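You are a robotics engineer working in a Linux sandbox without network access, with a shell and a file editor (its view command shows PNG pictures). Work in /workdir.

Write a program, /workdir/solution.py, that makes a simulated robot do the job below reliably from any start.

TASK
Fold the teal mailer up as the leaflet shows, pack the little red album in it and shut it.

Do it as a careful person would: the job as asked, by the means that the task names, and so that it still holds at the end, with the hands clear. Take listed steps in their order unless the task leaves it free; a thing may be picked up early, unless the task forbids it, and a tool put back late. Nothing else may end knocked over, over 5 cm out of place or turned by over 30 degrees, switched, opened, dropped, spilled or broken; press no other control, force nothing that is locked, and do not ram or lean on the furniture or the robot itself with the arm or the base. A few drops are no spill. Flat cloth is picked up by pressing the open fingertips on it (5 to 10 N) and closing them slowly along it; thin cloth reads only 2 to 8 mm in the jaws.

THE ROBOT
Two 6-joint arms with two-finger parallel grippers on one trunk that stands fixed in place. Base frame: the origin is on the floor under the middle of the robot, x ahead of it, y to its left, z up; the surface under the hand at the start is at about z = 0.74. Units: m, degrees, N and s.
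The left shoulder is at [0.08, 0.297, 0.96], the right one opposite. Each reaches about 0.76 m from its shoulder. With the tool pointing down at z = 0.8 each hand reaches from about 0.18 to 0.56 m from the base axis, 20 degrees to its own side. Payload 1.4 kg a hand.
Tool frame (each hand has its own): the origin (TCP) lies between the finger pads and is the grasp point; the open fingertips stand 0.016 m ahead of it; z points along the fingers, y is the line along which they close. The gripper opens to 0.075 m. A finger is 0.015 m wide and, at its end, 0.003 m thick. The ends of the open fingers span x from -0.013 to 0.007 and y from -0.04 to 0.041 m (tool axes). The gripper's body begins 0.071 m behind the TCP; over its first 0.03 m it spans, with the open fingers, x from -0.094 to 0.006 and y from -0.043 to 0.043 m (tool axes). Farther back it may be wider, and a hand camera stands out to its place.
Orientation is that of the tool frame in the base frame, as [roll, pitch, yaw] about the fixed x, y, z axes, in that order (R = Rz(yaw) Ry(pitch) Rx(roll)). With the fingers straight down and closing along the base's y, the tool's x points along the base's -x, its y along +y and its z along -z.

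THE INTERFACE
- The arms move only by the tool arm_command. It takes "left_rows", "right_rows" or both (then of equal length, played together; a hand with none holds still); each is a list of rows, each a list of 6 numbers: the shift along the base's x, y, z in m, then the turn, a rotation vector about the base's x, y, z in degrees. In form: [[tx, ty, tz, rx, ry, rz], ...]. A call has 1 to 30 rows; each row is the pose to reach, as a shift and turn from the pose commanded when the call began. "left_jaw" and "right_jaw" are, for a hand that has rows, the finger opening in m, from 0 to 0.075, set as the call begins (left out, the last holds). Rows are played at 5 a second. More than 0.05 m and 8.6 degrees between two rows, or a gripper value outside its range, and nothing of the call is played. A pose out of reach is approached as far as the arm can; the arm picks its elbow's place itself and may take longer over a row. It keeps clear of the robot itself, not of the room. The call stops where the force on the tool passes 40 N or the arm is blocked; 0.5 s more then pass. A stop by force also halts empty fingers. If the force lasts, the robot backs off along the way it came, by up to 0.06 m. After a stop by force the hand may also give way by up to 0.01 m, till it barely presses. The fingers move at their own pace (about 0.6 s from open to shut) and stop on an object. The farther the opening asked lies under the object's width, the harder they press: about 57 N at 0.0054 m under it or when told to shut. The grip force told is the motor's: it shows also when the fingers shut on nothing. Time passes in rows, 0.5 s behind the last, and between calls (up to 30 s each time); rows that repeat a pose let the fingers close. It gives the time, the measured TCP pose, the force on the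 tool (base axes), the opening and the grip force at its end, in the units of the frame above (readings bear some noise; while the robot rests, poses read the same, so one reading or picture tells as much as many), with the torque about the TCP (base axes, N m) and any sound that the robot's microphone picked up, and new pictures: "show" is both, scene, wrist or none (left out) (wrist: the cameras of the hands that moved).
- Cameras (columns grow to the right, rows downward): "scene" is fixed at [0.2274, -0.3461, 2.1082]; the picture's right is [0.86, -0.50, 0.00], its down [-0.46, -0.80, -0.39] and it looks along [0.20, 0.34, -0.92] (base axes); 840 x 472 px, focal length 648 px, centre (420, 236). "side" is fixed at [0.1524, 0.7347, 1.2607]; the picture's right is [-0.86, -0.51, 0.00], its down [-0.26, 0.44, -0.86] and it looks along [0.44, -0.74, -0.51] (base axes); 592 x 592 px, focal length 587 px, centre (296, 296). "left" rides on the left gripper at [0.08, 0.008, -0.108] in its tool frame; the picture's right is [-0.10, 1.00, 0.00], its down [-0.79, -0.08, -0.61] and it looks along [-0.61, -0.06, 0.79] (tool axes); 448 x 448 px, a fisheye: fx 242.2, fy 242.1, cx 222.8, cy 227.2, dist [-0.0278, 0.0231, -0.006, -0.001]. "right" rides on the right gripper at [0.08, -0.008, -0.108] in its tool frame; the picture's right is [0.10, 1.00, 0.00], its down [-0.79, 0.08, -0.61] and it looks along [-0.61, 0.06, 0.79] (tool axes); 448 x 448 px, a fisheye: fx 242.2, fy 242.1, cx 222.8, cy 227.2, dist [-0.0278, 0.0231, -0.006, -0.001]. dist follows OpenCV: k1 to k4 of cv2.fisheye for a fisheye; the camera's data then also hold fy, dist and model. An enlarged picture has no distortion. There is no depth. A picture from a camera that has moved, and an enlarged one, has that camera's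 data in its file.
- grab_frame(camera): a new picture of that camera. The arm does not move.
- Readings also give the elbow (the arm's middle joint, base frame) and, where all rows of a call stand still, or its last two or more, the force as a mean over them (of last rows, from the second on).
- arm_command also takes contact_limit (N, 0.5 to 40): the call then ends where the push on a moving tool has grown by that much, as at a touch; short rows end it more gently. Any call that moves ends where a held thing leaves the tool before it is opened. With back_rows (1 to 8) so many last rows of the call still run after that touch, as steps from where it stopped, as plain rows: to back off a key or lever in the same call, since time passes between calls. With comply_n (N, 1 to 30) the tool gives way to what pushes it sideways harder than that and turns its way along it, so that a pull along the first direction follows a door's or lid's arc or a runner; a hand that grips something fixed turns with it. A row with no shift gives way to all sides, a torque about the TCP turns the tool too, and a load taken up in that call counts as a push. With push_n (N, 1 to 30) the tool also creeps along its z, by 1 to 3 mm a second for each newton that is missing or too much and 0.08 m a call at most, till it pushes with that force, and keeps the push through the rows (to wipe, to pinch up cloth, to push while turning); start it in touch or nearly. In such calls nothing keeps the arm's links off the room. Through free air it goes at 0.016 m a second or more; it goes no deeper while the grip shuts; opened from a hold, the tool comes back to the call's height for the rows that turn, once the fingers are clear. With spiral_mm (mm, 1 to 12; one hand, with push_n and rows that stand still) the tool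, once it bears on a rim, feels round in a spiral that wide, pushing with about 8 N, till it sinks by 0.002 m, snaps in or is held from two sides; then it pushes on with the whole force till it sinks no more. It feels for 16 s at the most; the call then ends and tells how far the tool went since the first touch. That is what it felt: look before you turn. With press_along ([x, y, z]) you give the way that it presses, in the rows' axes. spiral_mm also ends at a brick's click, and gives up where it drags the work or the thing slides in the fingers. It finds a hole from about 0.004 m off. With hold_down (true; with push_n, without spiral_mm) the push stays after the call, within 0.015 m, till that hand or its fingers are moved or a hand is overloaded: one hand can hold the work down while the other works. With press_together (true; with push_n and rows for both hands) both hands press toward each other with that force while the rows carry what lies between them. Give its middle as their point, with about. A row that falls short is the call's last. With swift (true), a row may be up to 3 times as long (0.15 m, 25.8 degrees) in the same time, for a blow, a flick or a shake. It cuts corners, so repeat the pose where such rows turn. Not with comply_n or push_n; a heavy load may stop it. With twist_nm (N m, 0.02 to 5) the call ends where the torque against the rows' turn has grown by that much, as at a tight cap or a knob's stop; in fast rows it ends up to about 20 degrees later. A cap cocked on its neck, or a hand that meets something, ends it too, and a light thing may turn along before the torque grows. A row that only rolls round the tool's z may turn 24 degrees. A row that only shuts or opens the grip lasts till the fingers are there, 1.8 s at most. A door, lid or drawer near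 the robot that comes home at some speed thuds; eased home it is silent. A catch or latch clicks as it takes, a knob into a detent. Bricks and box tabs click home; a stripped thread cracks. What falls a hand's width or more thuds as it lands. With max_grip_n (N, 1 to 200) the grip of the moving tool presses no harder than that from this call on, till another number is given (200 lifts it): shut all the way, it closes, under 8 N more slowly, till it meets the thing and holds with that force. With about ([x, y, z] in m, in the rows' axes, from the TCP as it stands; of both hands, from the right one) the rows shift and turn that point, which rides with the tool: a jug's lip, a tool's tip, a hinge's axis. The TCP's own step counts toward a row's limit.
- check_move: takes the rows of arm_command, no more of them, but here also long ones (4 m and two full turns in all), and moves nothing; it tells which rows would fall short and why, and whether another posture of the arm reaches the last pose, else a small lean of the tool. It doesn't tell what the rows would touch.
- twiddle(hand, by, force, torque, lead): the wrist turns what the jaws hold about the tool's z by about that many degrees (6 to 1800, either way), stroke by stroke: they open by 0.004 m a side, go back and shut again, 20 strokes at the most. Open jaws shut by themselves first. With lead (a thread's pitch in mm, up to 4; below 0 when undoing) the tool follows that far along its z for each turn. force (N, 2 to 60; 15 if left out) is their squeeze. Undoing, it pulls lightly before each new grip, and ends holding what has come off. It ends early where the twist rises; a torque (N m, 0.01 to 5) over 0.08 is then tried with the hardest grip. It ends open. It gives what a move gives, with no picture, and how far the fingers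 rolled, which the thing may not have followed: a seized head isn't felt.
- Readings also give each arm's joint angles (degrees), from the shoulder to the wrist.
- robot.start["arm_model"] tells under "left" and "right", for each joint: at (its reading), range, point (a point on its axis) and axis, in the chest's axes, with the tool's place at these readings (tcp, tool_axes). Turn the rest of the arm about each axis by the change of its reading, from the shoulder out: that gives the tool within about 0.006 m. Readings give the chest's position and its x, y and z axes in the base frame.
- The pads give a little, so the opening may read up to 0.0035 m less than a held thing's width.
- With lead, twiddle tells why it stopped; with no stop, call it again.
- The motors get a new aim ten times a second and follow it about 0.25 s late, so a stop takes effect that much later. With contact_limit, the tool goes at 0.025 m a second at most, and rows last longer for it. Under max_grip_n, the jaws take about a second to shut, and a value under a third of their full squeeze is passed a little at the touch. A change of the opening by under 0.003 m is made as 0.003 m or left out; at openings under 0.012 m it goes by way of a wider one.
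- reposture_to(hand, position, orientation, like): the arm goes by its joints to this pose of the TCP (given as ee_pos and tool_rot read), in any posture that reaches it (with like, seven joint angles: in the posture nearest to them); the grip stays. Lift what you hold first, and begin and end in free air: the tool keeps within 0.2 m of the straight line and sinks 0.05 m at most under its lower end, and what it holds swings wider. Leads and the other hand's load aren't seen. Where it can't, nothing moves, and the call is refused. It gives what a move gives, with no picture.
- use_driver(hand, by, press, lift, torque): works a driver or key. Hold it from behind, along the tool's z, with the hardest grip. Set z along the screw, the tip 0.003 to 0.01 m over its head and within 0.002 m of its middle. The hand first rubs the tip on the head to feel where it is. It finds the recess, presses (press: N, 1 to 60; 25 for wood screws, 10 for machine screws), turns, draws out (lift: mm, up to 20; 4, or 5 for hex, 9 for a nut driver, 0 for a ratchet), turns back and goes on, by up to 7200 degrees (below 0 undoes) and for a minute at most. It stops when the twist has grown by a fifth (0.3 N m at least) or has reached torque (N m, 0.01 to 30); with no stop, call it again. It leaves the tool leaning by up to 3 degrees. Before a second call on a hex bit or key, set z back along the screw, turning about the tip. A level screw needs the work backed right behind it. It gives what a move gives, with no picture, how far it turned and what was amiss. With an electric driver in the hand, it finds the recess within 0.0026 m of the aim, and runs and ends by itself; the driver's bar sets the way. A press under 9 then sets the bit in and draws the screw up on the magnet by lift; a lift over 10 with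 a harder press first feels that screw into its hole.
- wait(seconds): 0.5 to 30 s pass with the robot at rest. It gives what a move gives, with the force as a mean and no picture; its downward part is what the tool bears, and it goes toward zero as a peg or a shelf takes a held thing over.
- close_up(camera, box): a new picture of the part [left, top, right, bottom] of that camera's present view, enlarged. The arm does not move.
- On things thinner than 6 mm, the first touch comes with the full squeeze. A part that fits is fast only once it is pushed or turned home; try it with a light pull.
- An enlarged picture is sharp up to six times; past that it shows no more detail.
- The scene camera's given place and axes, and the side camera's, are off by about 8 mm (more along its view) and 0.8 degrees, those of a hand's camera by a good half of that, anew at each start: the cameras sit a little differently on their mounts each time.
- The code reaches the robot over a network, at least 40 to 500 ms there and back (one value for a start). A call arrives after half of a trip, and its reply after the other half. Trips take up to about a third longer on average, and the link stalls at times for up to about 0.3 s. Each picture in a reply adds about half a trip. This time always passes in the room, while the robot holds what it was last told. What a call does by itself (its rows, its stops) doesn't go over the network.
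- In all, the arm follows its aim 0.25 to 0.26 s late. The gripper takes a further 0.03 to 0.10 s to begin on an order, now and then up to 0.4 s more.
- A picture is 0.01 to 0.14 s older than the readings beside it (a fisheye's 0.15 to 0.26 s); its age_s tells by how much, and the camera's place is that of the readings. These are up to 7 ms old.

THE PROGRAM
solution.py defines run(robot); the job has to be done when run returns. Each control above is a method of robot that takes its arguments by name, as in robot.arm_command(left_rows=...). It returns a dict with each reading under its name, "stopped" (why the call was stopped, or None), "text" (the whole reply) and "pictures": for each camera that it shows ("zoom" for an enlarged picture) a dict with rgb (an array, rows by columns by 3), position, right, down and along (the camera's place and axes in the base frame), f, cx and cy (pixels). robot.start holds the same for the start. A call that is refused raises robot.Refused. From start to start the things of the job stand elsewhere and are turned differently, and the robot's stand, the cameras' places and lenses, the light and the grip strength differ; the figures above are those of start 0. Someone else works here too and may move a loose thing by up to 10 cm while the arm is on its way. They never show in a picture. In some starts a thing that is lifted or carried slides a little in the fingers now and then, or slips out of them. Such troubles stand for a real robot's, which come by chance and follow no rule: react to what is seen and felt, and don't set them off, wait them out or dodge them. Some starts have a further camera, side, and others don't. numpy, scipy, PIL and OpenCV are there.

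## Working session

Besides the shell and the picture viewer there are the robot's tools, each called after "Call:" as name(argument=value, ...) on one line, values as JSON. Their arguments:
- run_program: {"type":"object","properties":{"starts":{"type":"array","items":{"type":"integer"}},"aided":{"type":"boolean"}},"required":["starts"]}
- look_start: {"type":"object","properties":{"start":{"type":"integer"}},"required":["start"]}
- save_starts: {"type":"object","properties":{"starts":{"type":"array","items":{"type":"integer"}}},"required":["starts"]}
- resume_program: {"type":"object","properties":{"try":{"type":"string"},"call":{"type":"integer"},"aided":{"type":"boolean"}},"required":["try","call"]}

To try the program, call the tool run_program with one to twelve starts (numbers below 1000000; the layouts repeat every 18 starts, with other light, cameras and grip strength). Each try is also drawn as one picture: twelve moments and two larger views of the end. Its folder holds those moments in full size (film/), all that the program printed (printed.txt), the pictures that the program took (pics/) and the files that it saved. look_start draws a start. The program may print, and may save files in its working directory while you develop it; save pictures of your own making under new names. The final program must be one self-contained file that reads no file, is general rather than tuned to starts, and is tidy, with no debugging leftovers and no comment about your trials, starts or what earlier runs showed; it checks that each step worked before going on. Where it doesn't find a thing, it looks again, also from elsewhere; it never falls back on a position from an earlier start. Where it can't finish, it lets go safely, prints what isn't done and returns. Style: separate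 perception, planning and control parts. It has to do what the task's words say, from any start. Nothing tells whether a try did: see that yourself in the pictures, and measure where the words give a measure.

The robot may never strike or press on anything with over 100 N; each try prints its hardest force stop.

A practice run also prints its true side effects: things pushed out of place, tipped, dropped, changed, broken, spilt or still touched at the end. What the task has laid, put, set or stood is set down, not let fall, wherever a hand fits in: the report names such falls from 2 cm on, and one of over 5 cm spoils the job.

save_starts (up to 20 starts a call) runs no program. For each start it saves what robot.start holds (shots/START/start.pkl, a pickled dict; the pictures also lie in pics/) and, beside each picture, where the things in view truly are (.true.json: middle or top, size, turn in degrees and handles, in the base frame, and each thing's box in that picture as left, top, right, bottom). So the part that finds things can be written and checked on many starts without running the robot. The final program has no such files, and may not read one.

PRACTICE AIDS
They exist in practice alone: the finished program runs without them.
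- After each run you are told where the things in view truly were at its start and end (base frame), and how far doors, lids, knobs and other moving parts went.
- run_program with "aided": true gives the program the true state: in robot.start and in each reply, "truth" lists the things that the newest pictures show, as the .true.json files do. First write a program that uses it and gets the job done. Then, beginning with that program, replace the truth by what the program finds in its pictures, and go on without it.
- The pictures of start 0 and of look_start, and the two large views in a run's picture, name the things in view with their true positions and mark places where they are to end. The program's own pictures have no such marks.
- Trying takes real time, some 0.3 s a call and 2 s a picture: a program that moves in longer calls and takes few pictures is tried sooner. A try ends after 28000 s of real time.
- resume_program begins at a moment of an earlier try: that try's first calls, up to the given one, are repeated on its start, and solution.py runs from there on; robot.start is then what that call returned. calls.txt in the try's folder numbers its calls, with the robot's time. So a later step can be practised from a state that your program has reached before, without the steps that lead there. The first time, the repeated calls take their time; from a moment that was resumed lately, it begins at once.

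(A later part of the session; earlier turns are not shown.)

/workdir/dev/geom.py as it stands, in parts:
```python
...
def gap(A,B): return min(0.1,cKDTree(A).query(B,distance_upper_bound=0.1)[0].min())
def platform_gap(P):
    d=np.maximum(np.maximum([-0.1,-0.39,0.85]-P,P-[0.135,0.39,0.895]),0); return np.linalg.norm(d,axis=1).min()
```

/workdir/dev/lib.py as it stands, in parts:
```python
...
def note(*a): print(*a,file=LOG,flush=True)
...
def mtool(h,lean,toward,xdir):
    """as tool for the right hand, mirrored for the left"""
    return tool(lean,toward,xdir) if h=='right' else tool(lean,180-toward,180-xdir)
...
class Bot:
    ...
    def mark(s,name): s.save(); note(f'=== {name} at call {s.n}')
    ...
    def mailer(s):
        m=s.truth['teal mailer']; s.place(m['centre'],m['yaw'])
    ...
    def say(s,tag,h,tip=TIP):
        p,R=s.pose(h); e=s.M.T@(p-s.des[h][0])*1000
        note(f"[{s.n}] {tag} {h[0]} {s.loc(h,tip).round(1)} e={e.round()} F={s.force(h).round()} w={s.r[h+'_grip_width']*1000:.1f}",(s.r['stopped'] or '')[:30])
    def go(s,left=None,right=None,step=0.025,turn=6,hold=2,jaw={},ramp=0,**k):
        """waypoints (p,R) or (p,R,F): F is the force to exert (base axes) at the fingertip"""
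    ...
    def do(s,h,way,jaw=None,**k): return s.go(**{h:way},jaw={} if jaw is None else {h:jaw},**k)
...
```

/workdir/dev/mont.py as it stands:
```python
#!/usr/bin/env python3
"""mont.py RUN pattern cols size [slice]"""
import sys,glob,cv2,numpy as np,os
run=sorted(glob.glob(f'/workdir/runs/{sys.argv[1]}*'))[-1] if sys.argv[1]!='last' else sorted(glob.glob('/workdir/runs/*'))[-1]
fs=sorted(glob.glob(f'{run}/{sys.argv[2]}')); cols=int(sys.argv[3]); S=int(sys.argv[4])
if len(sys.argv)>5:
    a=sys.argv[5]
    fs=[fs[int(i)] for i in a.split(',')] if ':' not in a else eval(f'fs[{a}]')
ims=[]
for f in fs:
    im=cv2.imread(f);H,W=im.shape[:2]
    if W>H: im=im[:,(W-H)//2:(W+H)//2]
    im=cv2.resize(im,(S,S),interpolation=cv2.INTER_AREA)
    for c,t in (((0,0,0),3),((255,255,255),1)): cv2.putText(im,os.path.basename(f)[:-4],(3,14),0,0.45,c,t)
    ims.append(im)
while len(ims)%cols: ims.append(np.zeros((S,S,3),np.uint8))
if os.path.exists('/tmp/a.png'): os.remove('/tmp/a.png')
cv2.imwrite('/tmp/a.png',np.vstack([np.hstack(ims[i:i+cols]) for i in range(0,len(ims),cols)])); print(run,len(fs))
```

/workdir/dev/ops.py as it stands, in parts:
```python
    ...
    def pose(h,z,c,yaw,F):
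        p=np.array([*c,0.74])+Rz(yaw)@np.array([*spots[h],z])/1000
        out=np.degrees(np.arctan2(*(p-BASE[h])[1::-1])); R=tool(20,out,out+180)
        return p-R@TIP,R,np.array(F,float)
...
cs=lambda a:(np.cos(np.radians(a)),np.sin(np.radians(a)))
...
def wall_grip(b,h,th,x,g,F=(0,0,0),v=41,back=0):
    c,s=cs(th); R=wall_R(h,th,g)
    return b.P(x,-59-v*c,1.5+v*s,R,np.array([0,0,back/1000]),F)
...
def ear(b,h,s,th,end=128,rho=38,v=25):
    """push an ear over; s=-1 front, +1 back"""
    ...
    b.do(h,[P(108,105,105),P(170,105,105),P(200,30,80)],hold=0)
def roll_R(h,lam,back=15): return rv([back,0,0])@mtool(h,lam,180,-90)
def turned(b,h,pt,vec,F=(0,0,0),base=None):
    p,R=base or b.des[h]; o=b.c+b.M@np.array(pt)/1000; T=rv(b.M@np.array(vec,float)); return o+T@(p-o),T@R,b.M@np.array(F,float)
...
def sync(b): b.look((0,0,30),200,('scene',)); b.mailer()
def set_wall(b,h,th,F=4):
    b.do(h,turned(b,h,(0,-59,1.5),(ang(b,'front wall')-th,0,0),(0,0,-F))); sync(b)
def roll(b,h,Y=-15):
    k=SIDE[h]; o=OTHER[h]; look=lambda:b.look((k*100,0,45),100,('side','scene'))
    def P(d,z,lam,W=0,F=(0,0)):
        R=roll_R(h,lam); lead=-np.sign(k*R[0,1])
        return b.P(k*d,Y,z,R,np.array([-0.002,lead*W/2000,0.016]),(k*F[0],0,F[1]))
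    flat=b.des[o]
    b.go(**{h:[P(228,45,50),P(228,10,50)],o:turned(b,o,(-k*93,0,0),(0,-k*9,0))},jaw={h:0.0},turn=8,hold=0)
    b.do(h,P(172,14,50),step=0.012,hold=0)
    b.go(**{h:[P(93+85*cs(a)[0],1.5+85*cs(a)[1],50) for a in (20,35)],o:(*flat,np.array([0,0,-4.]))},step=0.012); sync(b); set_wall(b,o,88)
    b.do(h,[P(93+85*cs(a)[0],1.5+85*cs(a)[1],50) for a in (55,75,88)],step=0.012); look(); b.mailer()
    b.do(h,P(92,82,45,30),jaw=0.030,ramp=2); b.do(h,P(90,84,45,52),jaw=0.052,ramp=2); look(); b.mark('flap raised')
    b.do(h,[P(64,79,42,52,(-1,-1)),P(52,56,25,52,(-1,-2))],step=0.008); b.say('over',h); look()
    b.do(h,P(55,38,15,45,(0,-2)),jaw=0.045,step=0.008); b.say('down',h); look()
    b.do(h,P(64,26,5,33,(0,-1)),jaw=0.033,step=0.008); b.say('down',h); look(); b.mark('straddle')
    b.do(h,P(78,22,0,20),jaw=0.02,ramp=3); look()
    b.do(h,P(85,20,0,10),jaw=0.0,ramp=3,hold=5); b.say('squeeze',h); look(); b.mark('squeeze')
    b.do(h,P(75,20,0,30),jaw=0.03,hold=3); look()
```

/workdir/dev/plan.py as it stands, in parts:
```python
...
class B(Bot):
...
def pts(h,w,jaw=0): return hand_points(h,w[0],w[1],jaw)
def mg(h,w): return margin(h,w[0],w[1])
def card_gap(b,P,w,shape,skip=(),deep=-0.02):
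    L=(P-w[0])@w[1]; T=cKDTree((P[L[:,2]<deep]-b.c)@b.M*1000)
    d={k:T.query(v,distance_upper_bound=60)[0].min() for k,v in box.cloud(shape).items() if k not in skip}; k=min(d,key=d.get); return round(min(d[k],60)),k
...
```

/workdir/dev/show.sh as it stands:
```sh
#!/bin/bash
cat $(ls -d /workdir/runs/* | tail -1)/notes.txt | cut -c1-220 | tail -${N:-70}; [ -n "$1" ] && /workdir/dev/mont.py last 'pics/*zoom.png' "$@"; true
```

Call:
resume_program(try="043_start14", call=143, aided=true)

```text
start 14: the program ran to its end; ended at 430 s after 21 calls; force stops 0; side effects: swap box front is still touched; swap box left side is still touched; swap box left inner is still touched; picture: runs/045_start14/film.png
truly, at the start (base frame, m): teal mailer middle [0.43, 0.047, 0.741], turned -79.0 degrees; little red album middle [0.632, -0.148, 0.751], turned -163.0 degrees; teal mailer inside top [0.434, 0.048, 0.743], turned -79.0 degrees; teal mailer left front ear middle [0.326, 0.145, 0.741], turned to -0.0 degrees (shut 90.0, open 0.0); teal mailer front wall middle [0.347, 0.031, 0.741], turned to 0.0 degrees (shut 90.0, open 0.0); teal mailer left outer wall middle [0.408, 0.165, 0.741], turned to -0.0 degrees (shut 90.0, open 0.0); teal mailer left wall top middle [0.402, 0.194, 0.741], turned to 0.0 degrees (shut 90.0, open 0.0); teal mailer left inner wall middle [0.397, 0.223, 0.741], turned to 0.0 degrees (shut 90.0, open 0.0); teal mailer right front ear middle [0.369, -0.083, 0.741], turned to -0.0 degrees (shut 90.0, open 0.0); teal mailer left back ear middle [0.491, 0.177, 0.741], turned to 0.0 degrees (shut 90.0, open 0.0); teal mailer back wall middle [0.515, 0.063, 0.741], turned to -0.0 degrees (shut 90.0, open 0.0); teal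 mailer right outer wall middle [0.453, -0.071, 0.741], turned to -0.0 degrees (shut 90.0, open 0.0); teal mailer right wall top middle [0.458, -0.1, 0.741], turned to 0.0 degrees (shut 90.0, open 0.0); teal mailer right back ear middle [0.535, -0.051, 0.741], turned to 0.0 degrees (shut 90.0, open 0.0); teal mailer right inner wall middle [0.464, -0.129, 0.741], turned to 0.0 degrees (shut 90.0, open 0.0); teal mailer left lid wing middle [0.579, 0.178, 0.741], turned to 0.0 degrees (shut 90.0, open 0.0)
truly, at the end (base frame, m): teal mailer middle [0.373, 0.05, 0.747], turned -84.0 degrees; little red album middle [0.632, -0.148, 0.751], turned -163.0 degrees; teal mailer inside top [0.377, 0.05, 0.748], turned -84.0 degrees; teal mailer left inner wall middle [0.365, 0.127, 0.776], turned to 87.6 degrees (shut 90.0, open 0.0); teal mailer left outer wall middle [0.363, 0.144, 0.768], turned to 89.1 degrees (shut 90.0, open 0.0); teal mailer left front ear middle [0.329, 0.137, 0.769], turned to 89.4 degrees (shut 90.0, open 0.0); teal mailer left wall top middle [0.363, 0.143, 0.796], turned to 65.0 degrees (shut 90.0, open 0.0); teal mailer front wall middle [0.312, 0.045, 0.773], turned to 85.3 degrees (shut 90.0, open 0.0); teal mailer left back ear middle [0.4, 0.145, 0.77], turned to 89.4 degrees (shut 90.0, open 0.0); teal mailer right front ear middle [0.319, -0.07, 0.778], turned to -12.0 degrees (shut 90.0, open 0.0); teal mailer right outer wall middle [0.386, -0.069, 0.754], turned to 0.7 degrees (shut 90.0, open 0.0); teal mailer back wall middle [0.435, 0.058, 0.773], turned to 82.2 degrees (shut 90.0, open 0.0); teal mailer right wall top middle [0.389, -0.099, 0.756], turned to 1.2 degrees (shut 90.0, open 0.0); teal mailer left lid wing middle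 [0.435, 0.164, 0.852], turned to 1.4 degrees (shut 90.0, open 0.0); teal mailer right back ear middle [0.447, -0.057, 0.778], turned to -0.8 degrees (shut 90.0, open 0.0); teal mailer lid middle [0.445, 0.063, 0.856], turned to 0.4 degrees (shut 90.0, open 0.0)
truly, parts that move: teal mailer left front ear turns from 90 (shut) to 0 (open) degrees: -0 at the start, -0 to 90 on the way, 89.4 at the end; teal mailer front wall turns from 90 (shut) to 0 (open) degrees: 0 at the start, 0 to 86.3 on the way, 85.3 at the end; teal mailer left outer wall turns from 90 (shut) to 0 (open) degrees: -0 at the start, -0 to 90.5 on the way, 89.1 at the end; teal mailer left wall top turns from 90 (shut) to 0 (open) degrees: 0 at the start, 0 to 95.3 on the way, 65 at the end; teal mailer left inner wall turns from 90 (shut) to 0 (open) degrees: 0 at the start, 0 to 117.9 on the way, 87.6 at the end; teal mailer right front ear turns from 90 (shut) to 0 (open) degrees: -0 at the start, -12 to -0 on the way, -12 at the end; teal mailer left back ear turns from 90 (shut) to 0 (open) degrees: 0 at the start, 0 to 89.4 on the way, 89.4 at the end; teal mailer back wall turns from 90 (shut) to 0 (open) degrees: -0 at the start, -0 to 85.5 on the way, 82.2 at the end
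```

```bash
cd /workdir; dev/show.sh 5 310 1:
```

```text
[145] deep l [-78.6 -11.6   7.2] e=[-2.  0.  0.] F=[-2. -2.  2.] w=42.1 
     gf 1.4 lam -5.7 T [ 0.04 -0.   -0.08]
       bw=85 fw=86 lfe=89 liw=49 low=89 lwt=95 rfe=-12 [0. 0. 1.] 0 0
[147] b l [-89.2 -13.    8.1] e=[-5. -1.  0.] F=[-2.  2. -0.] w=9.0 
     gf 51.4 lam -5.2 T [ 0.26 -0.76 -0.4 ]
       bw=85 fw=86 lfe=90 liw=113 low=90 lwt=67 rfe=-12 [3. 1. 2.] 1 0
[149] lam8 l [-99.2 -16.    7.2] e=[-12.  -4.  -2.] F=[ 6.  2. -1.] w=9.2 
     gf 52.2 lam 3.4 T [-0.22  1.49  0.32]
       bw=85 fw=86 lfe=90 liw=116 low=90 lwt=64 rfe=-12 [-8. -0.  5.] 2 2
[151] lam20 l [-104.6  -12.4    6.1] e=[-17.  -1.  -2.] F=[ 6. -0.  3.] w=10.6 
     gf 52.2 lam 12.8 T [-0.33  2.45  0.67]
       bw=85 fw=86 lfe=90 liw=118 low=90 lwt=61 rfe=-12 [-15.   2.  17.] 2 9
[153] lam8 l [-102.7  -13.3    6. ] e=[-16.  -1.  -3.] F=[-5. -1.  1.] w=8.5 
     gf 52.3 lam 4.6 T [-0.04  0.14 -0.11]
       bw=85 fw=86 lfe=90 liw=113 low=90 lwt=67 rfe=-12 [-13.   1.  10.] 1 5
[155] lam-5 l [-94.2 -14.3   7.9] e=[-8. -2. -1.] F=[-7. -1.  0.] w=9.0 
     gf 51.8 lam -5.2 T [-0.05 -0.97 -0.42]
       bw=85 fw=86 lfe=90 liw=110 low=90 lwt=71 rfe=-12 [-2.  0.  2.] 1 0
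[157] lam8 l [-99.7 -15.7   7.6] e=[-12.  -4.  -1.] F=[ 6.  2. -1.] w=9.2 
     gf 51.8 lam 3.0 T [-0.21  1.68  0.34]
       bw=85 fw=86 lfe=90 liw=114 low=90 lwt=66 rfe=-12 [-9. -0.  4.] 2 2
[159] lam20 l [-104.8  -12.7    6.3] e=[-17.  -1.  -2.] F=[6. 1. 1.] w=10.6 
     gf 51.9 lam 12.6 T [-0.24  2.4   0.66]
       bw=85 fw=86 lfe=90 liw=116 low=90 lwt=63 rfe=-12 [-15.   2.  17.] 2 9
[161] lam5 l [-99.8 -13.2   6.8] e=[-13.  -1.  -2.] F=[-4. -1.  1.] w=8.5 
     gf 52.5 lam 2.6 T [-0.05 -0.04 -0.17]
       bw=85 fw=86 lfe=90 liw=111 low=90 lwt=70 rfe=-12 [-10.   2.   8.] 1 4
[163] open l [-89.7  -9.2   9.4] e=[-4.  3. -3.] F=[-2. -1. -1.] w=33.4 
     gf 1.3 lam -1.0 T [-0.01 -0.06 -0.07]
       bw=82 fw=85 lbe=89 lfe=89 liw=88 low=89 lwt=65 rfe=-12 [-9.  2.  7.] 1 3
/workdir/runs/045_start14 10
```

View /tmp/a.png

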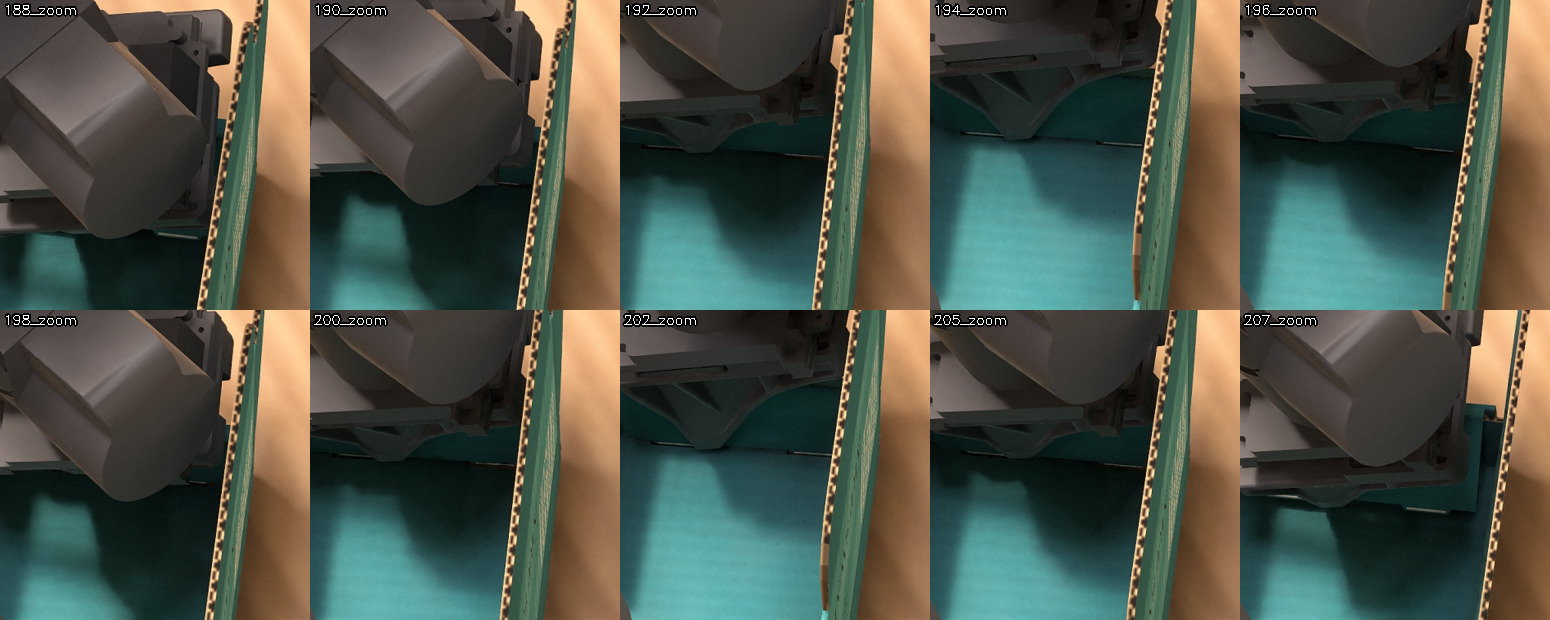

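```bash
cd /workdir; cat > solution.py <<'E'
import sys; sys.path.insert(0,'/workdir/dev')
from ops import *
def run(robot):
    b=Bot(robot,('043_start14',143)); b.mailer(); h='left'; k=-1; Y=-12
    b.shape=dict(bw=85,fw=85,lbe=85,lfe=85)
    def look(t):
        b.say(t,h); note('     gf',b.r[h+'_gripper_force'],'lam',np.degrees(np.arcsin((b.M.T@b.pose(h)[1][:,2])[0])).round(1),'T',(b.M.T@b.r[h+'_torque']).round(2)); b.look((k*75,0,15),70,('scene',))
    def P(d,z,lam,F=(0,0),bk=15): return b.P(k*d,Y,z,roll_R(h,lam,bk),F=(k*F[0],0,F[1]))
    b.do(h,P(76,16,0),jaw=0.042,ramp=3); b.do(h,P(76,9,-3),hold=3)
    b.do(h,P(88,10,-3),jaw=0.0,ramp=3,hold=6); look('b')
    b.do(h,P(89,10,-3,(0,-8)),hold=3,jaw=0.0,max_grip_n=15); look('soft')
    b.do(h,P(89,10,-3,(0,-16)),hold=3); look('down')
    b.do(h,P(90,9,-12,(0,-14)),hold=3,turn=4); look('-12')
    b.do(h,P(92,9,-20,(0,-14)),hold=3,turn=4); look('-20')
    b.do(h,P(92,9,-20,(0,-4)),jaw=0.04,hold=3); look('open')
    b.do(h,P(88,70,0),hold=3); look('up')
E
dev/dry.py 14
```

```text
call 144: {'l:lfe': 5, 'r:fw': 1}
call 145: {'l:lfe': 2, 'r:fw': 1}
call 146: {'l:lfe': 2, 'r:fw': 1}
call 148: {'l:lfe': 2, 'r:fw': 1}
call 150: {'l:lfe': 2, 'r:fw': 1}
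call 152: {'l:lfe': 2, 'r:fw': 1}
call 154: {'l:l': 6, 'l:lfe': 2, 'r:fw': 1, 'l:tf': 7}
call 156: {'l:l': 4, 'l:tf': 7, 'l:lfe': 4, 'r:fw': 1}
call 158: {'l:l': 6, 'r:fw': 1}
dry ok 159 calls
```

Call:
resume_program(try="043_start14", call=143, aided=true)

```text
start 14: the program ran to its end; ended at 424 s after 16 calls; force stops 0; side effects: swap box front is still touched; picture: runs/046_start14/film.png
truly, at the start (base frame, m): teal mailer middle [0.43, 0.047, 0.741], turned -79.0 degrees; little red album middle [0.632, -0.148, 0.751], turned -163.0 degrees; teal mailer inside top [0.434, 0.048, 0.743], turned -79.0 degrees; teal mailer left front ear middle [0.326, 0.145, 0.741], turned to -0.0 degrees (shut 90.0, open 0.0); teal mailer front wall middle [0.347, 0.031, 0.741], turned to 0.0 degrees (shut 90.0, open 0.0); teal mailer left outer wall middle [0.408, 0.165, 0.741], turned to -0.0 degrees (shut 90.0, open 0.0); teal mailer left wall top middle [0.402, 0.194, 0.741], turned to 0.0 degrees (shut 90.0, open 0.0); teal mailer left inner wall middle [0.397, 0.223, 0.741], turned to 0.0 degrees (shut 90.0, open 0.0); teal mailer right front ear middle [0.369, -0.083, 0.741], turned to -0.0 degrees (shut 90.0, open 0.0); teal mailer left back ear middle [0.491, 0.177, 0.741], turned to 0.0 degrees (shut 90.0, open 0.0); teal mailer back wall middle [0.515, 0.063, 0.741], turned to -0.0 degrees (shut 90.0, open 0.0); teal mailer right outer wall middle [0.453, -0.071, 0.741], turned to -0.0 degrees (shut 90.0, open 0.0); teal mailer right wall top middle [0.458, -0.1, 0.741], turned to 0.0 degrees (shut 90.0, open 0.0); teal mailer right back ear middle [0.535, -0.051, 0.741], turned to 0.0 degrees (shut 90.0, open 0.0); teal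 mailer right inner wall middle [0.464, -0.129, 0.741], turned to 0.0 degrees (shut 90.0, open 0.0); teal mailer left lid wing middle [0.579, 0.178, 0.741], turned to 0.0 degrees (shut 90.0, open 0.0)
truly, at the end (base frame, m): teal mailer middle [0.371, 0.041, 0.742], turned -84.0 degrees; little red album middle [0.632, -0.148, 0.751], turned -163.0 degrees; teal mailer inside top [0.375, 0.041, 0.744], turned -84.0 degrees; teal mailer left wall top middle [0.362, 0.131, 0.796], turned to 80.2 degrees (shut 90.0, open 0.0); teal mailer front wall middle [0.311, 0.035, 0.768], turned to 86.7 degrees (shut 90.0, open 0.0); teal mailer left inner wall middle [0.362, 0.127, 0.77], turned to 98.9 degrees (shut 90.0, open 0.0); teal mailer left front ear middle [0.328, 0.127, 0.768], turned to 89.5 degrees (shut 90.0, open 0.0); teal mailer left outer wall middle [0.362, 0.134, 0.769], turned to 89.5 degrees (shut 90.0, open 0.0); teal mailer right front ear middle [0.317, -0.08, 0.766], turned to -12.0 degrees (shut 90.0, open 0.0); teal mailer left back ear middle [0.396, 0.134, 0.769], turned to 89.5 degrees (shut 90.0, open 0.0); teal mailer left lid wing middle [0.423, 0.148, 0.855], turned to 1.4 degrees (shut 90.0, open 0.0); teal mailer right outer wall middle [0.383, -0.078, 0.743], turned to 0.8 degrees (shut 90.0, open 0.0); teal mailer lid middle [0.433, 0.047, 0.853], turned to 0.2 degrees (shut 90.0, open 0.0); teal mailer right wall top middle [0.386, -0.108, 0.743], turned to 1.3 degrees (shut 90.0, open 0.0); teal mailer back wall middle [0.431, 0.047, 0.769], turned to 87.4 degrees (shut 90.0, open 0.0); teal mailer right back ear middle [0.442, -0.068, 0.768], turned to -0.8 degrees (shut 90.0, open 0.0)
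truly, parts that move: teal mailer left front ear turns from 90 (shut) to 0 (open) degrees: -0 at the start, -0 to 90 on the way, 89.5 at the end; teal mailer front wall turns from 90 (shut) to 0 (open) degrees: 0 at the start, 0 to 86.7 on the way, 86.7 at the end; teal mailer left outer wall turns from 90 (shut) to 0 (open) degrees: -0 at the start, -0 to 90.5 on the way, 89.5 at the end; teal mailer left wall top turns from 90 (shut) to 0 (open) degrees: 0 at the start, 0 to 96.3 on the way, 80.2 at the end; teal mailer left inner wall turns from 90 (shut) to 0 (open) degrees: 0 at the start, 0 to 111.1 on the way, 98.9 at the end; teal mailer right front ear turns from 90 (shut) to 0 (open) degrees: -0 at the start, -12 to -0 on the way, -12 at the end; teal mailer left back ear turns from 90 (shut) to 0 (open) degrees: 0 at the start, 0 to 89.5 on the way, 89.5 at the end; teal mailer back wall turns from 90 (shut) to 0 (open) degrees: -0 at the start, -0 to 87.4 on the way, 87.4 at the end
```

```bash
cd /workdir; dev/show.sh 4 310 1:
```

```text
[146] b l [-93.2 -13.3   9.4] e=[-5. -1. -1.] F=[ 0.  1. -0.] w=8.7 
     gf 52.2 lam -3.3 T [ 0.04 -0.23 -0.34]
       bw=85 fw=86 lfe=90 liw=111 low=90 lwt=69 rfe=-12 [-0. -1.  1.] 0 0
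[148] soft l [-93.7 -13.7   9.1] e=[-5. -2. -1.] F=[0. 2. 6.] w=9.2 
     gf 17.3 lam -3.4 T [-0.02 -0.06 -0.18]
       bw=85 fw=86 lfe=90 liw=111 low=90 lwt=69 rfe=-12 [-0. -1.  1.] 1 0
[150] down l [-93.6 -14.4   8.7] e=[-5. -2. -1.] F=[ 0.  2. 13.] w=9.2 
     gf 17.6 lam -3.3 T [-0.03 -0.01 -0.19]
       bw=85 fw=86 lfe=90 liw=111 low=90 lwt=70 rfe=-12 [-0. -1.  1.] 1 0
   ! 152 ['heard: click, click']
[152] -12 l [-95.5 -15.6   8.8] e=[-6. -3. -0.] F=[-5.  0. 18.] w=14.7 
     gf 17.9 lam -11.8 T [-0.11 -1.01 -0.44]
       bw=85 fw=86 lfe=90 liw=100 low=90 lwt=80 rfe=-12 [-0. -1.  1.] 1 0
[154] -20 l [-97.7 -16.2  10.1] e=[-6. -4.  1.] F=[-9. -1. 18.] w=21.6 
     gf 18.4 lam -19.4 T [-0.16 -1.62 -0.57]
       bw=85 fw=86 lfe=90 liw=100 low=90 lwt=80 rfe=-12 [-0. -1.  1.] 1 0
[156] open l [-105.3  -16.9   14.9] e=[-13.  -5.   6.] F=[-3. -1. 10.] w=39.3 
     gf 0.2 lam -22.9 T [-0.   -0.12 -0.08]
       bw=86 fw=86 lfe=90 liw=100 low=90 lwt=80 rfe=-12 [-0. -1.  1.] 1 0
[158] up l [-88.8 -13.7  71.2] e=[-1. -2.  1.] F=[ 3.  2. -1.] w=39.8 
     gf 0.1 lam 0.2 T [-0.03  0.02  0.02]
       bw=87 fw=87 lfe=90 liw=99 low=90 lwt=80 rfe=-12 [-0. -1.  2.] 1 1
/workdir/runs/046_start14 7
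```

View /tmp/a.png

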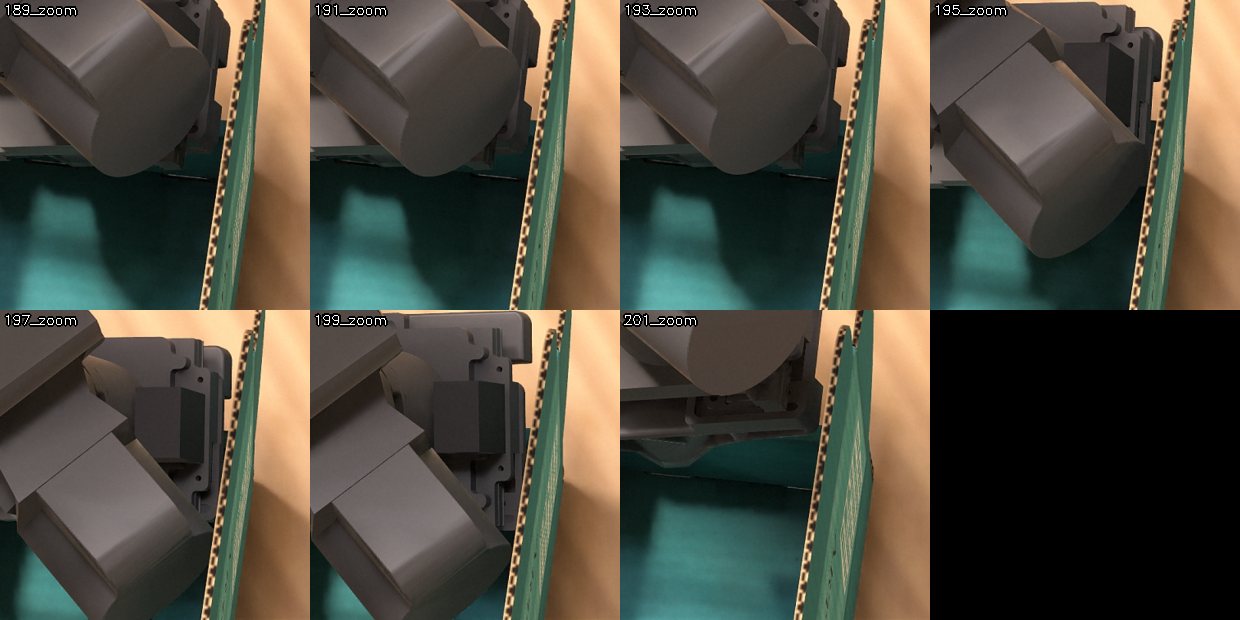

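```bash
cd /workdir; python3 - <<'E'
import re
s=open('dev/ops.py').read()
i=s.index("def roll(b,h")
s=s[:i]+'''def roll(b,h,Y=-12,front=True):
    k=SIDE[h]; o=OTHER[h]; look=lambda:b.look((k*100,0,45),100,('scene',))
    def P(d,z,lam,W=0,F=(0,0)):
        R=roll_R(h,lam); lead=-np.sign(k*R[0,1])
        return b.P(k*d,Y,z,R,np.array([-0.002,lead*W/2000,0.016]),(k*F[0],0,F[1]))
    flat=b.des[o]
    b.go(**{h:[P(228,45,50),P(228,10,50)],o:turned(b,o,(-k*93,0,0),(0,-k*9,0))},jaw={h:0.0},turn=8,hold=0)
    b.do(h,P(172,14,50),step=0.012,hold=0)
    b.go(**{h:[P(93+85*cs(a)[0],1.5+85*cs(a)[1],50) for a in (20,35)],o:(*flat,np.array([0,0,-4.]))},step=0.012); sync(b)
    if front: set_wall(b,o,88)
    b.do(h,[P(93+85*cs(a)[0],1.5+85*cs(a)[1],50) for a in (55,75,88)],step=0.012); look(); b.mailer()
    b.do(h,P(92,82,45,30),jaw=0.030,ramp=2); b.do(h,P(90,84,45,52),jaw=0.052,ramp=2); look(); b.mark('flap raised')
    b.do(h,[P(64,79,42,52,(-1,-1)),P(52,56,25,52,(-1,-2))],step=0.008); b.say('over',h); look()
    b.do(h,P(55,38,15,45,(0,-2)),jaw=0.045,step=0.008); b.say('down',h); look()
    b.do(h,P(55,16,0,42,(0,-1)),jaw=0.042,step=0.008); b.do(h,P(55,9,-3,42),hold=3); b.say('down',h); look(); b.mark('straddle')
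    click(b,h,Y)
def side_grip(b,h,d,Y,z,lam,F=0,back=15): return b.P(SIDE[h]*d,Y,z,roll_R(h,lam,back),F=(0,0,-F))
def click(b,h,Y):
    P=lambda *a:side_grip(b,h,a[0],Y,*a[1:]); look=lambda:b.look((SIDE[h]*100,0,45),100,('scene',))
    b.do(h,P(88,10,-3),jaw=0.0,ramp=3,hold=6); b.say('squeeze',h); look()
    b.do(h,P(89,10,-3,12),hold=0,jaw=0.0,max_grip_n=15); b.do(h,P(90,9,-13,14),hold=3,turn=4); b.say('lever',h)
    b.do(h,P(90,9,-13),hold=0); b.do(h,P(90,12,-8),jaw=0.035,hold=3,max_grip_n=200); look(); b.mark('clicked')
'''
open('dev/ops.py','w').write(s)
E
cat > solution.py <<'E'
import sys; sys.path.insert(0,'/workdir/dev')
from ops import *
def run(robot):
    b=Bot(robot,('046_start14',158+1)); b.mailer(); h='left'
    b.shape=dict(bw=87,fw=87,lbe=90,lfe=90,low=90,lwt=90,liw=90)
    b.do(h,side_grip(b,h,90,-10,70,0),jaw=0.0,max_grip_n=200,hold=3)
    b.do(h,[side_grip(b,h,90,-10,57,0),side_grip(b,h,90,-10,57,0,15)],step=0.008); b.say('top',h); sync(b)
    b.do(h,side_grip(b,h,90,-10,72,0)); sync(b)
    b.do(h,side_grip(b,h,90,-20,72,0,back=25),jaw=0.04); b.do(h,side_grip(b,h,90,-20,22,-2,back=25)); b.do(h,side_grip(b,h,90,-20,22,-2,back=25),jaw=0.0,hold=4); b.say('hold',h)
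    b.do(h,side_grip(b,h,90,-20,22,-2,8,back=25)); sync(b)
    h='right'; b.do(h,wall_grip(b,h,87,44,35,v=35),jaw=0.03,hold=3); b.do(h,wall_grip(b,h,87,44,35,v=35,back=65),hold=0); sync(b); b.mark('swapped')
    ear(b,h,-1,87); sync(b); b.shape.update(rfe=85); ear(b,h,1,87,end=150); sync(b); b.mark('right ears')
E
dev/dry.py 14
```

```text
call 160: {'r:fw': 2}
call 161: {'r:fw': 2}
call 163: {'r:fw': 2}
call 165: {'r:fw': 2}
call 166: {'r:fw': 2}
call 167: {'l:lfe': 4, 'l:low': 1, 'l:lwt': 2, 'l:liw': 3, 'r:fw': 2}
call 168: {'l:lfe': 4, 'l:low': 1, 'l:lwt': 2, 'l:liw': 3, 'r:fw': 2}
call 170: {'l:lfe': 4, 'l:low': 1, 'l:lwt': 2, 'l:liw': 3}
call 171: {'l:lfe': 4, 'l:low': 1, 'l:lwt': 2, 'l:liw': 3}
call 173: {'l:lfe': 4, 'l:low': 1, 'l:lwt': 2, 'l:liw': 3}
call 174: {'l:lfe': 4, 'l:low': 1, 'l:lwt': 2, 'l:liw': 3}
call 177: {'l:lfe': 4, 'l:low': 1, 'l:lwt': 2, 'l:liw': 3}
call 179: {'l:lfe': 4, 'l:low': 1, 'l:lwt': 2, 'l:liw': 3}
call 180: {'l:lfe': 4, 'l:low': 1, 'l:lwt': 2, 'l:liw': 3, 'r:rlw': 3}
call 183: {'l:lfe': 4, 'l:low': 1, 'l:lwt': 2, 'l:liw': 3}
dry ok 184 calls
```

Call:
resume_program(try="046_start14", call=159, aided=true)

```text
start 14: the program ran to its end; ended at 492 s after 25 calls; force stops 0; side effects: swap box left side is still touched; swap box left inner is still touched; picture: runs/047_start14/film.png
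truly, at the start (base frame, m): teal mailer middle [0.43, 0.047, 0.741], turned -79.0 degrees; little red album middle [0.632, -0.148, 0.751], turned -163.0 degrees; teal mailer inside top [0.434, 0.048, 0.743], turned -79.0 degrees; teal mailer left front ear middle [0.326, 0.145, 0.741], turned to -0.0 degrees (shut 90.0, open 0.0); teal mailer front wall middle [0.347, 0.031, 0.741], turned to 0.0 degrees (shut 90.0, open 0.0); teal mailer left outer wall middle [0.408, 0.165, 0.741], turned to -0.0 degrees (shut 90.0, open 0.0); teal mailer left wall top middle [0.402, 0.194, 0.741], turned to 0.0 degrees (shut 90.0, open 0.0); teal mailer left inner wall middle [0.397, 0.223, 0.741], turned to 0.0 degrees (shut 90.0, open 0.0); teal mailer right front ear middle [0.369, -0.083, 0.741], turned to -0.0 degrees (shut 90.0, open 0.0); teal mailer left back ear middle [0.491, 0.177, 0.741], turned to 0.0 degrees (shut 90.0, open 0.0); teal mailer back wall middle [0.515, 0.063, 0.741], turned to -0.0 degrees (shut 90.0, open 0.0); teal mailer right outer wall middle [0.453, -0.071, 0.741], turned to -0.0 degrees (shut 90.0, open 0.0); teal mailer right wall top middle [0.458, -0.1, 0.741], turned to 0.0 degrees (shut 90.0, open 0.0); teal mailer right back ear middle [0.535, -0.051, 0.741], turned to 0.0 degrees (shut 90.0, open 0.0); teal mailer right inner wall middle [0.464, -0.129, 0.741], turned to 0.0 degrees (shut 90.0, open 0.0); teal mailer left lid wing middle [0.579, 0.178, 0.741], turned to 0.0 degrees (shut 90.0, open 0.0)
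truly, at the end (base frame, m): teal mailer middle [0.376, 0.046, 0.742], turned -80.0 degrees; little red album middle [0.632, -0.148, 0.751], turned -163.0 degrees; teal mailer inside top [0.38, 0.047, 0.743], turned -80.0 degrees; teal mailer left front ear middle [0.328, 0.129, 0.768], turned to 89.6 degrees (shut 90.0, open 0.0); teal mailer left outer wall middle [0.36, 0.138, 0.768], turned to 90.0 degrees (shut 90.0, open 0.0); teal mailer left inner wall middle [0.361, 0.132, 0.768], turned to 88.8 degrees (shut 90.0, open 0.0); teal mailer left wall top middle [0.361, 0.134, 0.794], turned to 91.8 degrees (shut 90.0, open 0.0); teal mailer right wall top middle [0.402, -0.102, 0.742], turned to 1.2 degrees (shut 90.0, open 0.0); teal mailer right outer wall middle [0.397, -0.072, 0.742], turned to 0.7 degrees (shut 90.0, open 0.0); teal mailer right back ear middle [0.425, -0.034, 0.768], turned to 95.2 degrees (shut 90.0, open 0.0); teal mailer right inner wall middle [0.407, -0.131, 0.743], turned to 0.4 degrees (shut 90.0, open 0.0); teal mailer right front ear middle [0.358, -0.048, 0.768], turned to 89.9 degrees (shut 90.0, open 0.0); teal mailer left back ear middle [0.394, 0.141, 0.768], turned to 89.6 degrees (shut 90.0, open 0.0); teal mailer right lid wing middle [0.455, -0.043, 0.854], turned to 0.7 degrees (shut 90.0, open 0.0); teal mailer front wall middle [0.317, 0.036, 0.768], turned to 88.2 degrees (shut 90.0, open 0.0); teal mailer left lid wing middle [0.42, 0.156, 0.853], turned to 1.3 degrees (shut 90.0, open 0.0)
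truly, parts that move: teal mailer left front ear turns from 90 (shut) to 0 (open) degrees: -0 at the start, -0 to 90 on the way, 89.6 at the end; teal mailer front wall turns from 90 (shut) to 0 (open) degrees: 0 at the start, 0 to 88.2 on the way, 88.2 at the end; teal mailer left outer wall turns from 90 (shut) to 0 (open) degrees: -0 at the start, -0 to 90.5 on the way, 90 at the end; teal mailer left wall top turns from 90 (shut) to 0 (open) degrees: 0 at the start, 0 to 96.3 on the way, 91.8 at the end; teal mailer left inner wall turns from 90 (shut) to 0 (open) degrees: 0 at the start, 0 to 111.1 on the way, 88.8 at the end; teal mailer right front ear turns from 90 (shut) to 0 (open) degrees: -0 at the start, -12 to 150.5 on the way, 89.9 at the end; teal mailer left back ear turns from 90 (shut) to 0 (open) degrees: 0 at the start, 0 to 89.6 on the way, 89.6 at the end; teal mailer back wall turns from 90 (shut) to 0 (open) degrees: -0 at the start, -0 to 88 on the way, 88 at the end
```

```bash
cd /workdir; dev/show.sh 4 380 1:
```

```text
[161] top l [-91.8 -14.5  55.3] e=[-2. -4. -2.] F=[ 1. -0. 20.] w=0.0 
       bw=88 fw=86 lfe=90 liw=88 low=90 lwt=93 rfe=-12 [0. 0. 1.] 0 0
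       bw=88 fw=87 lfe=90 liw=88 low=89 lwt=92 rfe=-12 [0. 0. 2.] 0 1
[167] hold l [-94.2 -25.2  15.3] e=[-4. -5. -7.] F=[-1. -0.  4.] w=8.7 
       bw=88 fw=87 lfe=90 liw=89 low=90 lwt=92 rfe=-12 [-1.  0.  2.] 0 1
       bw=88 fw=87 lfe=90 liw=89 low=90 lwt=92 rfe=-12 [-2.  3.  2.] 2 1
=== swapped at call 172
[175] ear r [ 65.8 -37.3  29. ] e=[-1. -7.  1.] F=[ 0.  3. -1.] w=0.0 
       bw=88 fw=88 lfe=90 liw=89 low=90 lwt=92 rfe=150 [-2.  2.  2.] 2 0
       bw=88 fw=88 lfe=90 liw=89 low=90 lwt=92 rfe=90 [-2.  2.  2.] 2 0
[181] ear r [56.1 44.4 29.4] e=[-1.  3.  2.] F=[ 2. -2.  1.] w=0.0 
       bw=88 fw=88 lfe=90 liw=89 low=90 lwt=92 rbe=159 rfe=90 [0. 0. 2.] 0 0
       bw=88 fw=88 lfe=90 liw=89 low=90 lwt=92 rbe=95 rfe=90 [0. 0. 2.] 0 0
=== right ears at call 184
/workdir/runs/047_start14 8
```

View /tmp/a.png

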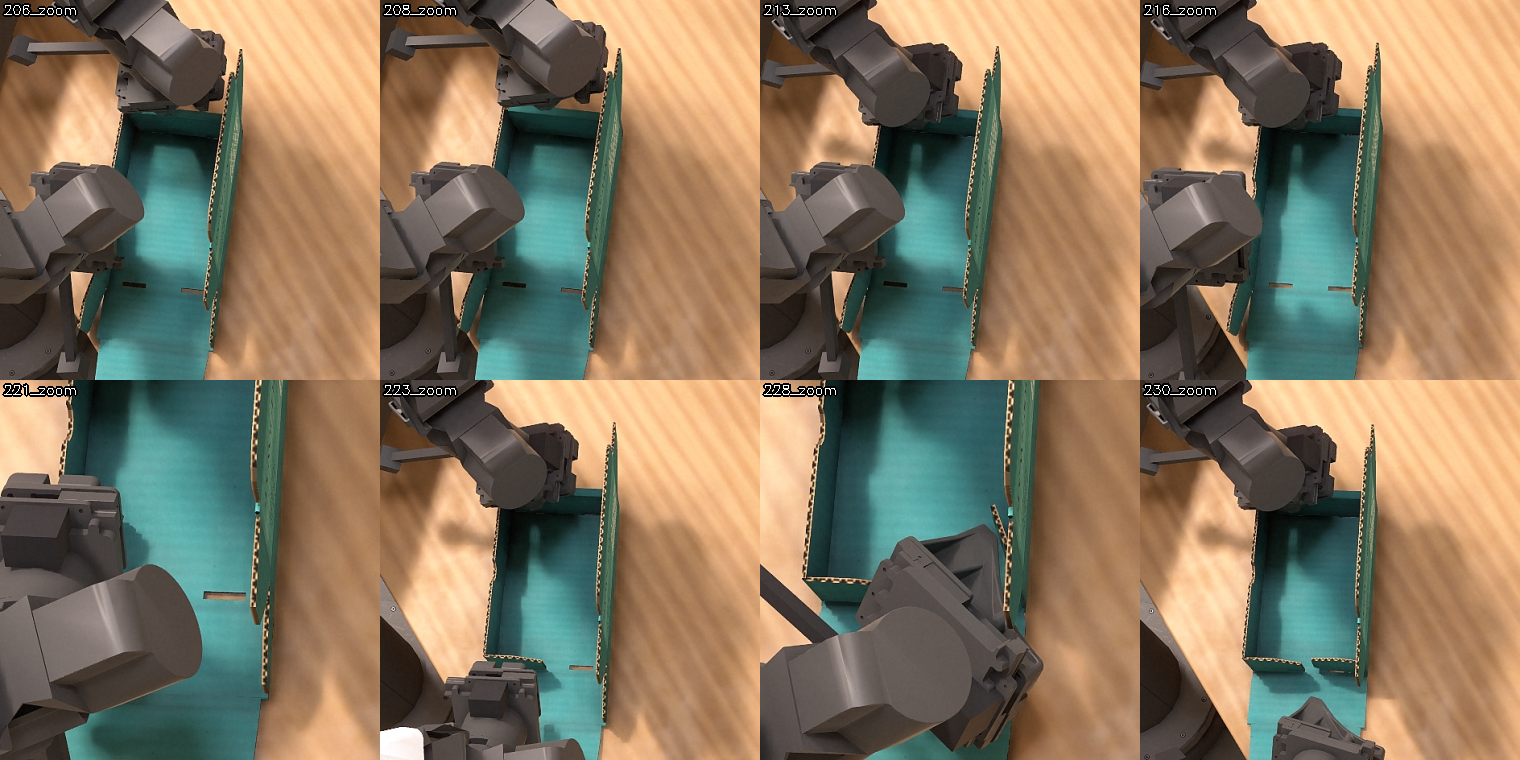

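```bash
cd /workdir; cat >> dev/ops.py <<'E'
def seat(b,h,Y=-10):
    b.do(h,side_grip(b,h,90,Y,72,0),hold=0); b.do(h,side_grip(b,h,90,Y,72,0),jaw=0.0,hold=3)
    b.do(h,[side_grip(b,h,90,Y,57,0),side_grip(b,h,90,Y,57,0,13)],step=0.008); b.say('top',h)
    b.do(h,side_grip(b,h,90,Y,72,0)); sync(b); b.mark('seated')
E
cat > solution.py <<'E'
import sys; sys.path.insert(0,'/workdir/dev')
from ops import *
def run(robot):
    b=Bot(robot,('047_start14',184)); b.mailer(); h='right'
    b.shape=dict(bw=87,fw=87,lbe=90,lfe=90,low=90,lwt=90,liw=90,rfe=90,rbe=90)
    b.do(h,b.P(150,0,80,mtool(h,50,180,270)),hold=0)
    roll(b,h,front=False); seat(b,h)
E
dev/dry.py 14 | sed "s/'l:l[a-z]*': [0-9],* *//g" | grep -v '{}$'
```

```text
call 195: {'r:rlw': 5}
call 197: {'r:rlw': 2}
call 199: {'r:tf': 1, 'r:rlw': 5}
call 200: {'r:l': 7, 'r:tf': 2, 'r:rfe': 5}
call 202: {'r:l': 6, 'r:tf': 2, 'r:rfe': 1}
call 204: {'r:l': 6, 'r:tf': 1, 'r:rfe': 1, 'r:rlw': 7}
call 205: hands 8 {'r:l': 4, 'r:tf': 1, 'r:rfe': 1, 'r:rlw': 7}
call 206: hands 8 {'r:l': 4, 'r:tf': 1, 'r:rfe': 1}
call 207: {'r:l': 5, 'r:tf': 2}
call 209: {'r:l': 6, 'r:tf': 2}
dry ok 213 calls
```

```bash
cd /workdir; cat > /tmp/t.py <<'E'
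import sys; sys.path.insert(0,'/workdir/dev')
from plan import *
shape=dict(bw=88,fw=88,lbe=90,lfe=90,low=90,lwt=90,liw=90,rfe=90,rbe=90,row=90,rwt=90,riw=90)
for c,yaw in (((0.376,0.046),-80),((0.376,0.046),-90),((0.40,0.0),-90)):
  b=B(c,yaw); print(c,yaw)
  for lb in (25,40,50):
    L=side_grip(b,'left',90,-20,22,-2,back=lb); PL=pts('left',L,0.009); o=[]
    for rb in (15,22,30):
        Rr=side_grip(b,'right',90,-12,9,-13,back=rb); P=pts('right',Rr,0.015)
        o.append((rb,round(gap(P,PL)*1000),card_gap(b,P,Rr,shape,skip=('row','rwt','riw','rfe','rbe','base')),round(mg('right',Rr))))
    print(' ',lb,round(mg('left',L)),round(platform_gap(PL[:-300])*1000),card_gap(b,PL,L,shape,skip=('low','lwt','liw','lfe','lbe','base')),o)
E
python3 /tmp/t.py; cat dev/geom.py
```

```text
(0.376, 0.046) -80
  25 44 53 (16, 'fw') [(15, 8, (2, 'tf'), 50), (22, 2, (14, 'l'), 60), (30, 2, (12, 'fw'), 60)]
  40 33 54 (3, 'fw') [(15, 34, (2, 'tf'), 50), (22, 20, (14, 'l'), 60), (30, 6, (12, 'fw'), 60)]
  50 27 56 (1, 'fw') [(15, 53, (2, 'tf'), 50), (22, 38, (14, 'l'), 60), (30, 23, (12, 'fw'), 60)]
(0.376, 0.046) -90
  25 44 69 (16, 'fw') [(15, 4, (1, 'tf'), 46), (22, 3, (14, 'l'), 54), (30, 3, (12, 'fw'), 57)]
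  40 30 65 (3, 'fw') [(15, 33, (1, 'tf'), 46), (22, 16, (14, 'l'), 54), (30, 3, (12, 'fw'), 57)]
  50 23 57 (1, 'fw') [(15, 53, (1, 'tf'), 46), (22, 38, (14, 'l'), 54), (30, 19, (12, 'fw'), 57)]
(0.4, 0.0) -90
  25 57 93 (16, 'fw') [(15, 7, (2, 'tf'), 51), (22, 3, (14, 'l'), 60), (30, 2, (12, 'fw'), 58)]
  40 43 85 (3, 'fw') [(15, 33, (2, 'tf'), 51), (22, 20, (14, 'l'), 60), (30, 6, (12, 'fw'), 58)]
  50 35 77 (1, 'fw') [(15, 53, (2, 'tf'), 51), (22, 37, (14, 'l'), 60), (30, 23, (12, 'fw'), 58)]
import numpy as np
from kin import *
from scipy.spatial import cKDTree
def hexa(A,B,d=0.006):
    """surface points of a frustum between two rectangles (x0,x1,y0,y1,z)"""
    A=np.array(A);B=np.array(B);out=[]
    n=max(2,int(abs(A[4]-B[4])/d)+2)
    for i,t in enumerate(np.linspace(0,1,n)):
        x0,x1,y0,y1,z=A+(B-A)*t
        xs=np.linspace(x0,x1,int(abs(x1-x0)/d)+2);ys=np.linspace(y0,y1,int(abs(y1-y0)/d)+2)
        G=np.array([(x,y,z) for a,x in enumerate(xs) for c,y in enumerate(ys) if i in(0,n-1) or a in(0,len(xs)-1) or c in(0,len(ys)-1)]);out.append(G)
    return np.vstack(out)
def tube(a,b,r,d=0.01):
    a=np.array(a,float);b=np.array(b,float);F=frame(b-a,[0.3,0.5,0.8]);n=max(6,int(6.28*r/d))
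    ring=np.array([[np.cos(t),np.sin(t),0] for t in np.linspace(0,6.283,n,endpoint=False)])@F.T
    return np.vstack([a+(b-a)*t+ring*r for t in np.linspace(0,1,int(np.linalg.norm(b-a)/d)+2)]+[a+ring*r/2,b+ring*r/2])
FINGER=np.vstack([hexa((-.008,.005,0,.0025,.016),(-.035,.006,0,.011,-.02),.004),hexa((-.035,.006,0,.011,-.02),(-.06,.006,0,.026,-.048)),hexa((-.06,.006,0,.026,-.048),(-.094,.006,0,.026,-.058)),hexa((-.094,.006,0,.026,-.058),(-.094,.006,0,.026,-.075))])
BODY=np.vstack([hexa((-.094,.006,-.043,.043,-.071),(-.094,.006,-.043,.043,-.095)),tube((-.044,0,-.09),(-.044,0,-.195),.03),hexa((.07,.098,-.02,.02,-.10),(.07,.098,-.02,.02,-.13)),tube((-.015,0,-.14),(.08,0,-.12),.007),hexa((-.095,-.07,-.012,.012,-.095),(-.095,-.07,-.012,.012,-.125))])
def hand_points(h,p,R,w,arm=True):
    f=FINGER+[0,w/2,0]; P=np.vstack([f,f*[1,-1,1],BODY])@R.T+p
    q=ik(h,p,R)
    if q is None or not arm: return P
    _,_,pts,axs=fk(h,q); W=pts[4];o=-axs[4]*-1
    return np.vstack([P,tube(W+o*0.02,W+o*0.085,.032),tube(pts[3]+o*0.04,W+o*0.04,.035),tube(pts[3]-axs[3]*.035,pts[3]+axs[3]*.035,.035),tube(pts[2],pts[3],.035,.015)])
def gap(A,B): return min(0.1,cKDTree(A).query(B,distance_upper_bound=0.1)[0].min())
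def platform_gap(P):
    d=np.maximum(np.maximum([-0.1,-0.39,0.85]-P,P-[0.135,0.39,0.895]),0); return np.linalg.norm(d,axis=1).min()
```

```bash
cd /workdir; cat >> dev/ops.py <<'E'
def hold_side(b,h):
    G=lambda z,F=0:side_grip(b,h,90,-8,z,-2,F,back=42)
    b.do(h,G(72),jaw=0.04,hold=0); b.do(h,G(28),step=0.012); b.do(h,G(28),jaw=0.0,hold=4); b.do(h,G(28,8)); b.say('hold',h); sync(b)
E
sed -i 's/def roll_R(h,lam,back=15)/def roll_R(h,lam,back=20)/; s/def side_grip(b,h,d,Y,z,lam,F=0,back=15)/def side_grip(b,h,d,Y,z,lam,F=0,back=20)/' dev/ops.py
cat > solution.py <<'E'
import sys; sys.path.insert(0,'/workdir/dev')
from ops import *
def run(robot):
    b=Bot(robot,('047_start14',164)); b.mailer()
    b.shape=dict(bw=88,fw=88,lbe=90,lfe=90,low=90,lwt=90,liw=90)
    hold_side(b,'left')
    h='right'; b.do(h,wall_grip(b,h,87,44,35,v=35),jaw=0.03,hold=3); b.do(h,wall_grip(b,h,87,44,35,v=35,back=65),hold=0); sync(b); b.mark('swapped')
    ear(b,h,-1,87,end=120); sync(b); b.shape.update(rfe=85); ear(b,h,1,87,end=135); sync(b); b.mark('right ears'); b.shape.update(rbe=85)
    b.do(h,b.P(150,0,80,mtool(h,50,180,270)),hold=0)
    roll(b,h,front=False); seat(b,h)
E
dev/dry.py 14 | sed "s/'l:l[a-z]*': [0-9],* *//g" | grep -v '{}$'
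```

```text
call 165: {'r:fw': 2}
call 166: {'r:fw': 2}
call 167: {'r:fw': 2}
call 168: {'r:fw': 2}
call 195: {'r:rlw': 7}
call 197: {'r:rlw': 7}
call 199: {'r:rfe': 5}
call 200: {'r:rfe': 3}
call 202: {'r:rfe': 1}
call 204: {'r:rfe': 1}
call 205: {'r:rfe': 2}
call 206: {'r:rfe': 2}
dry ok 213 calls
```

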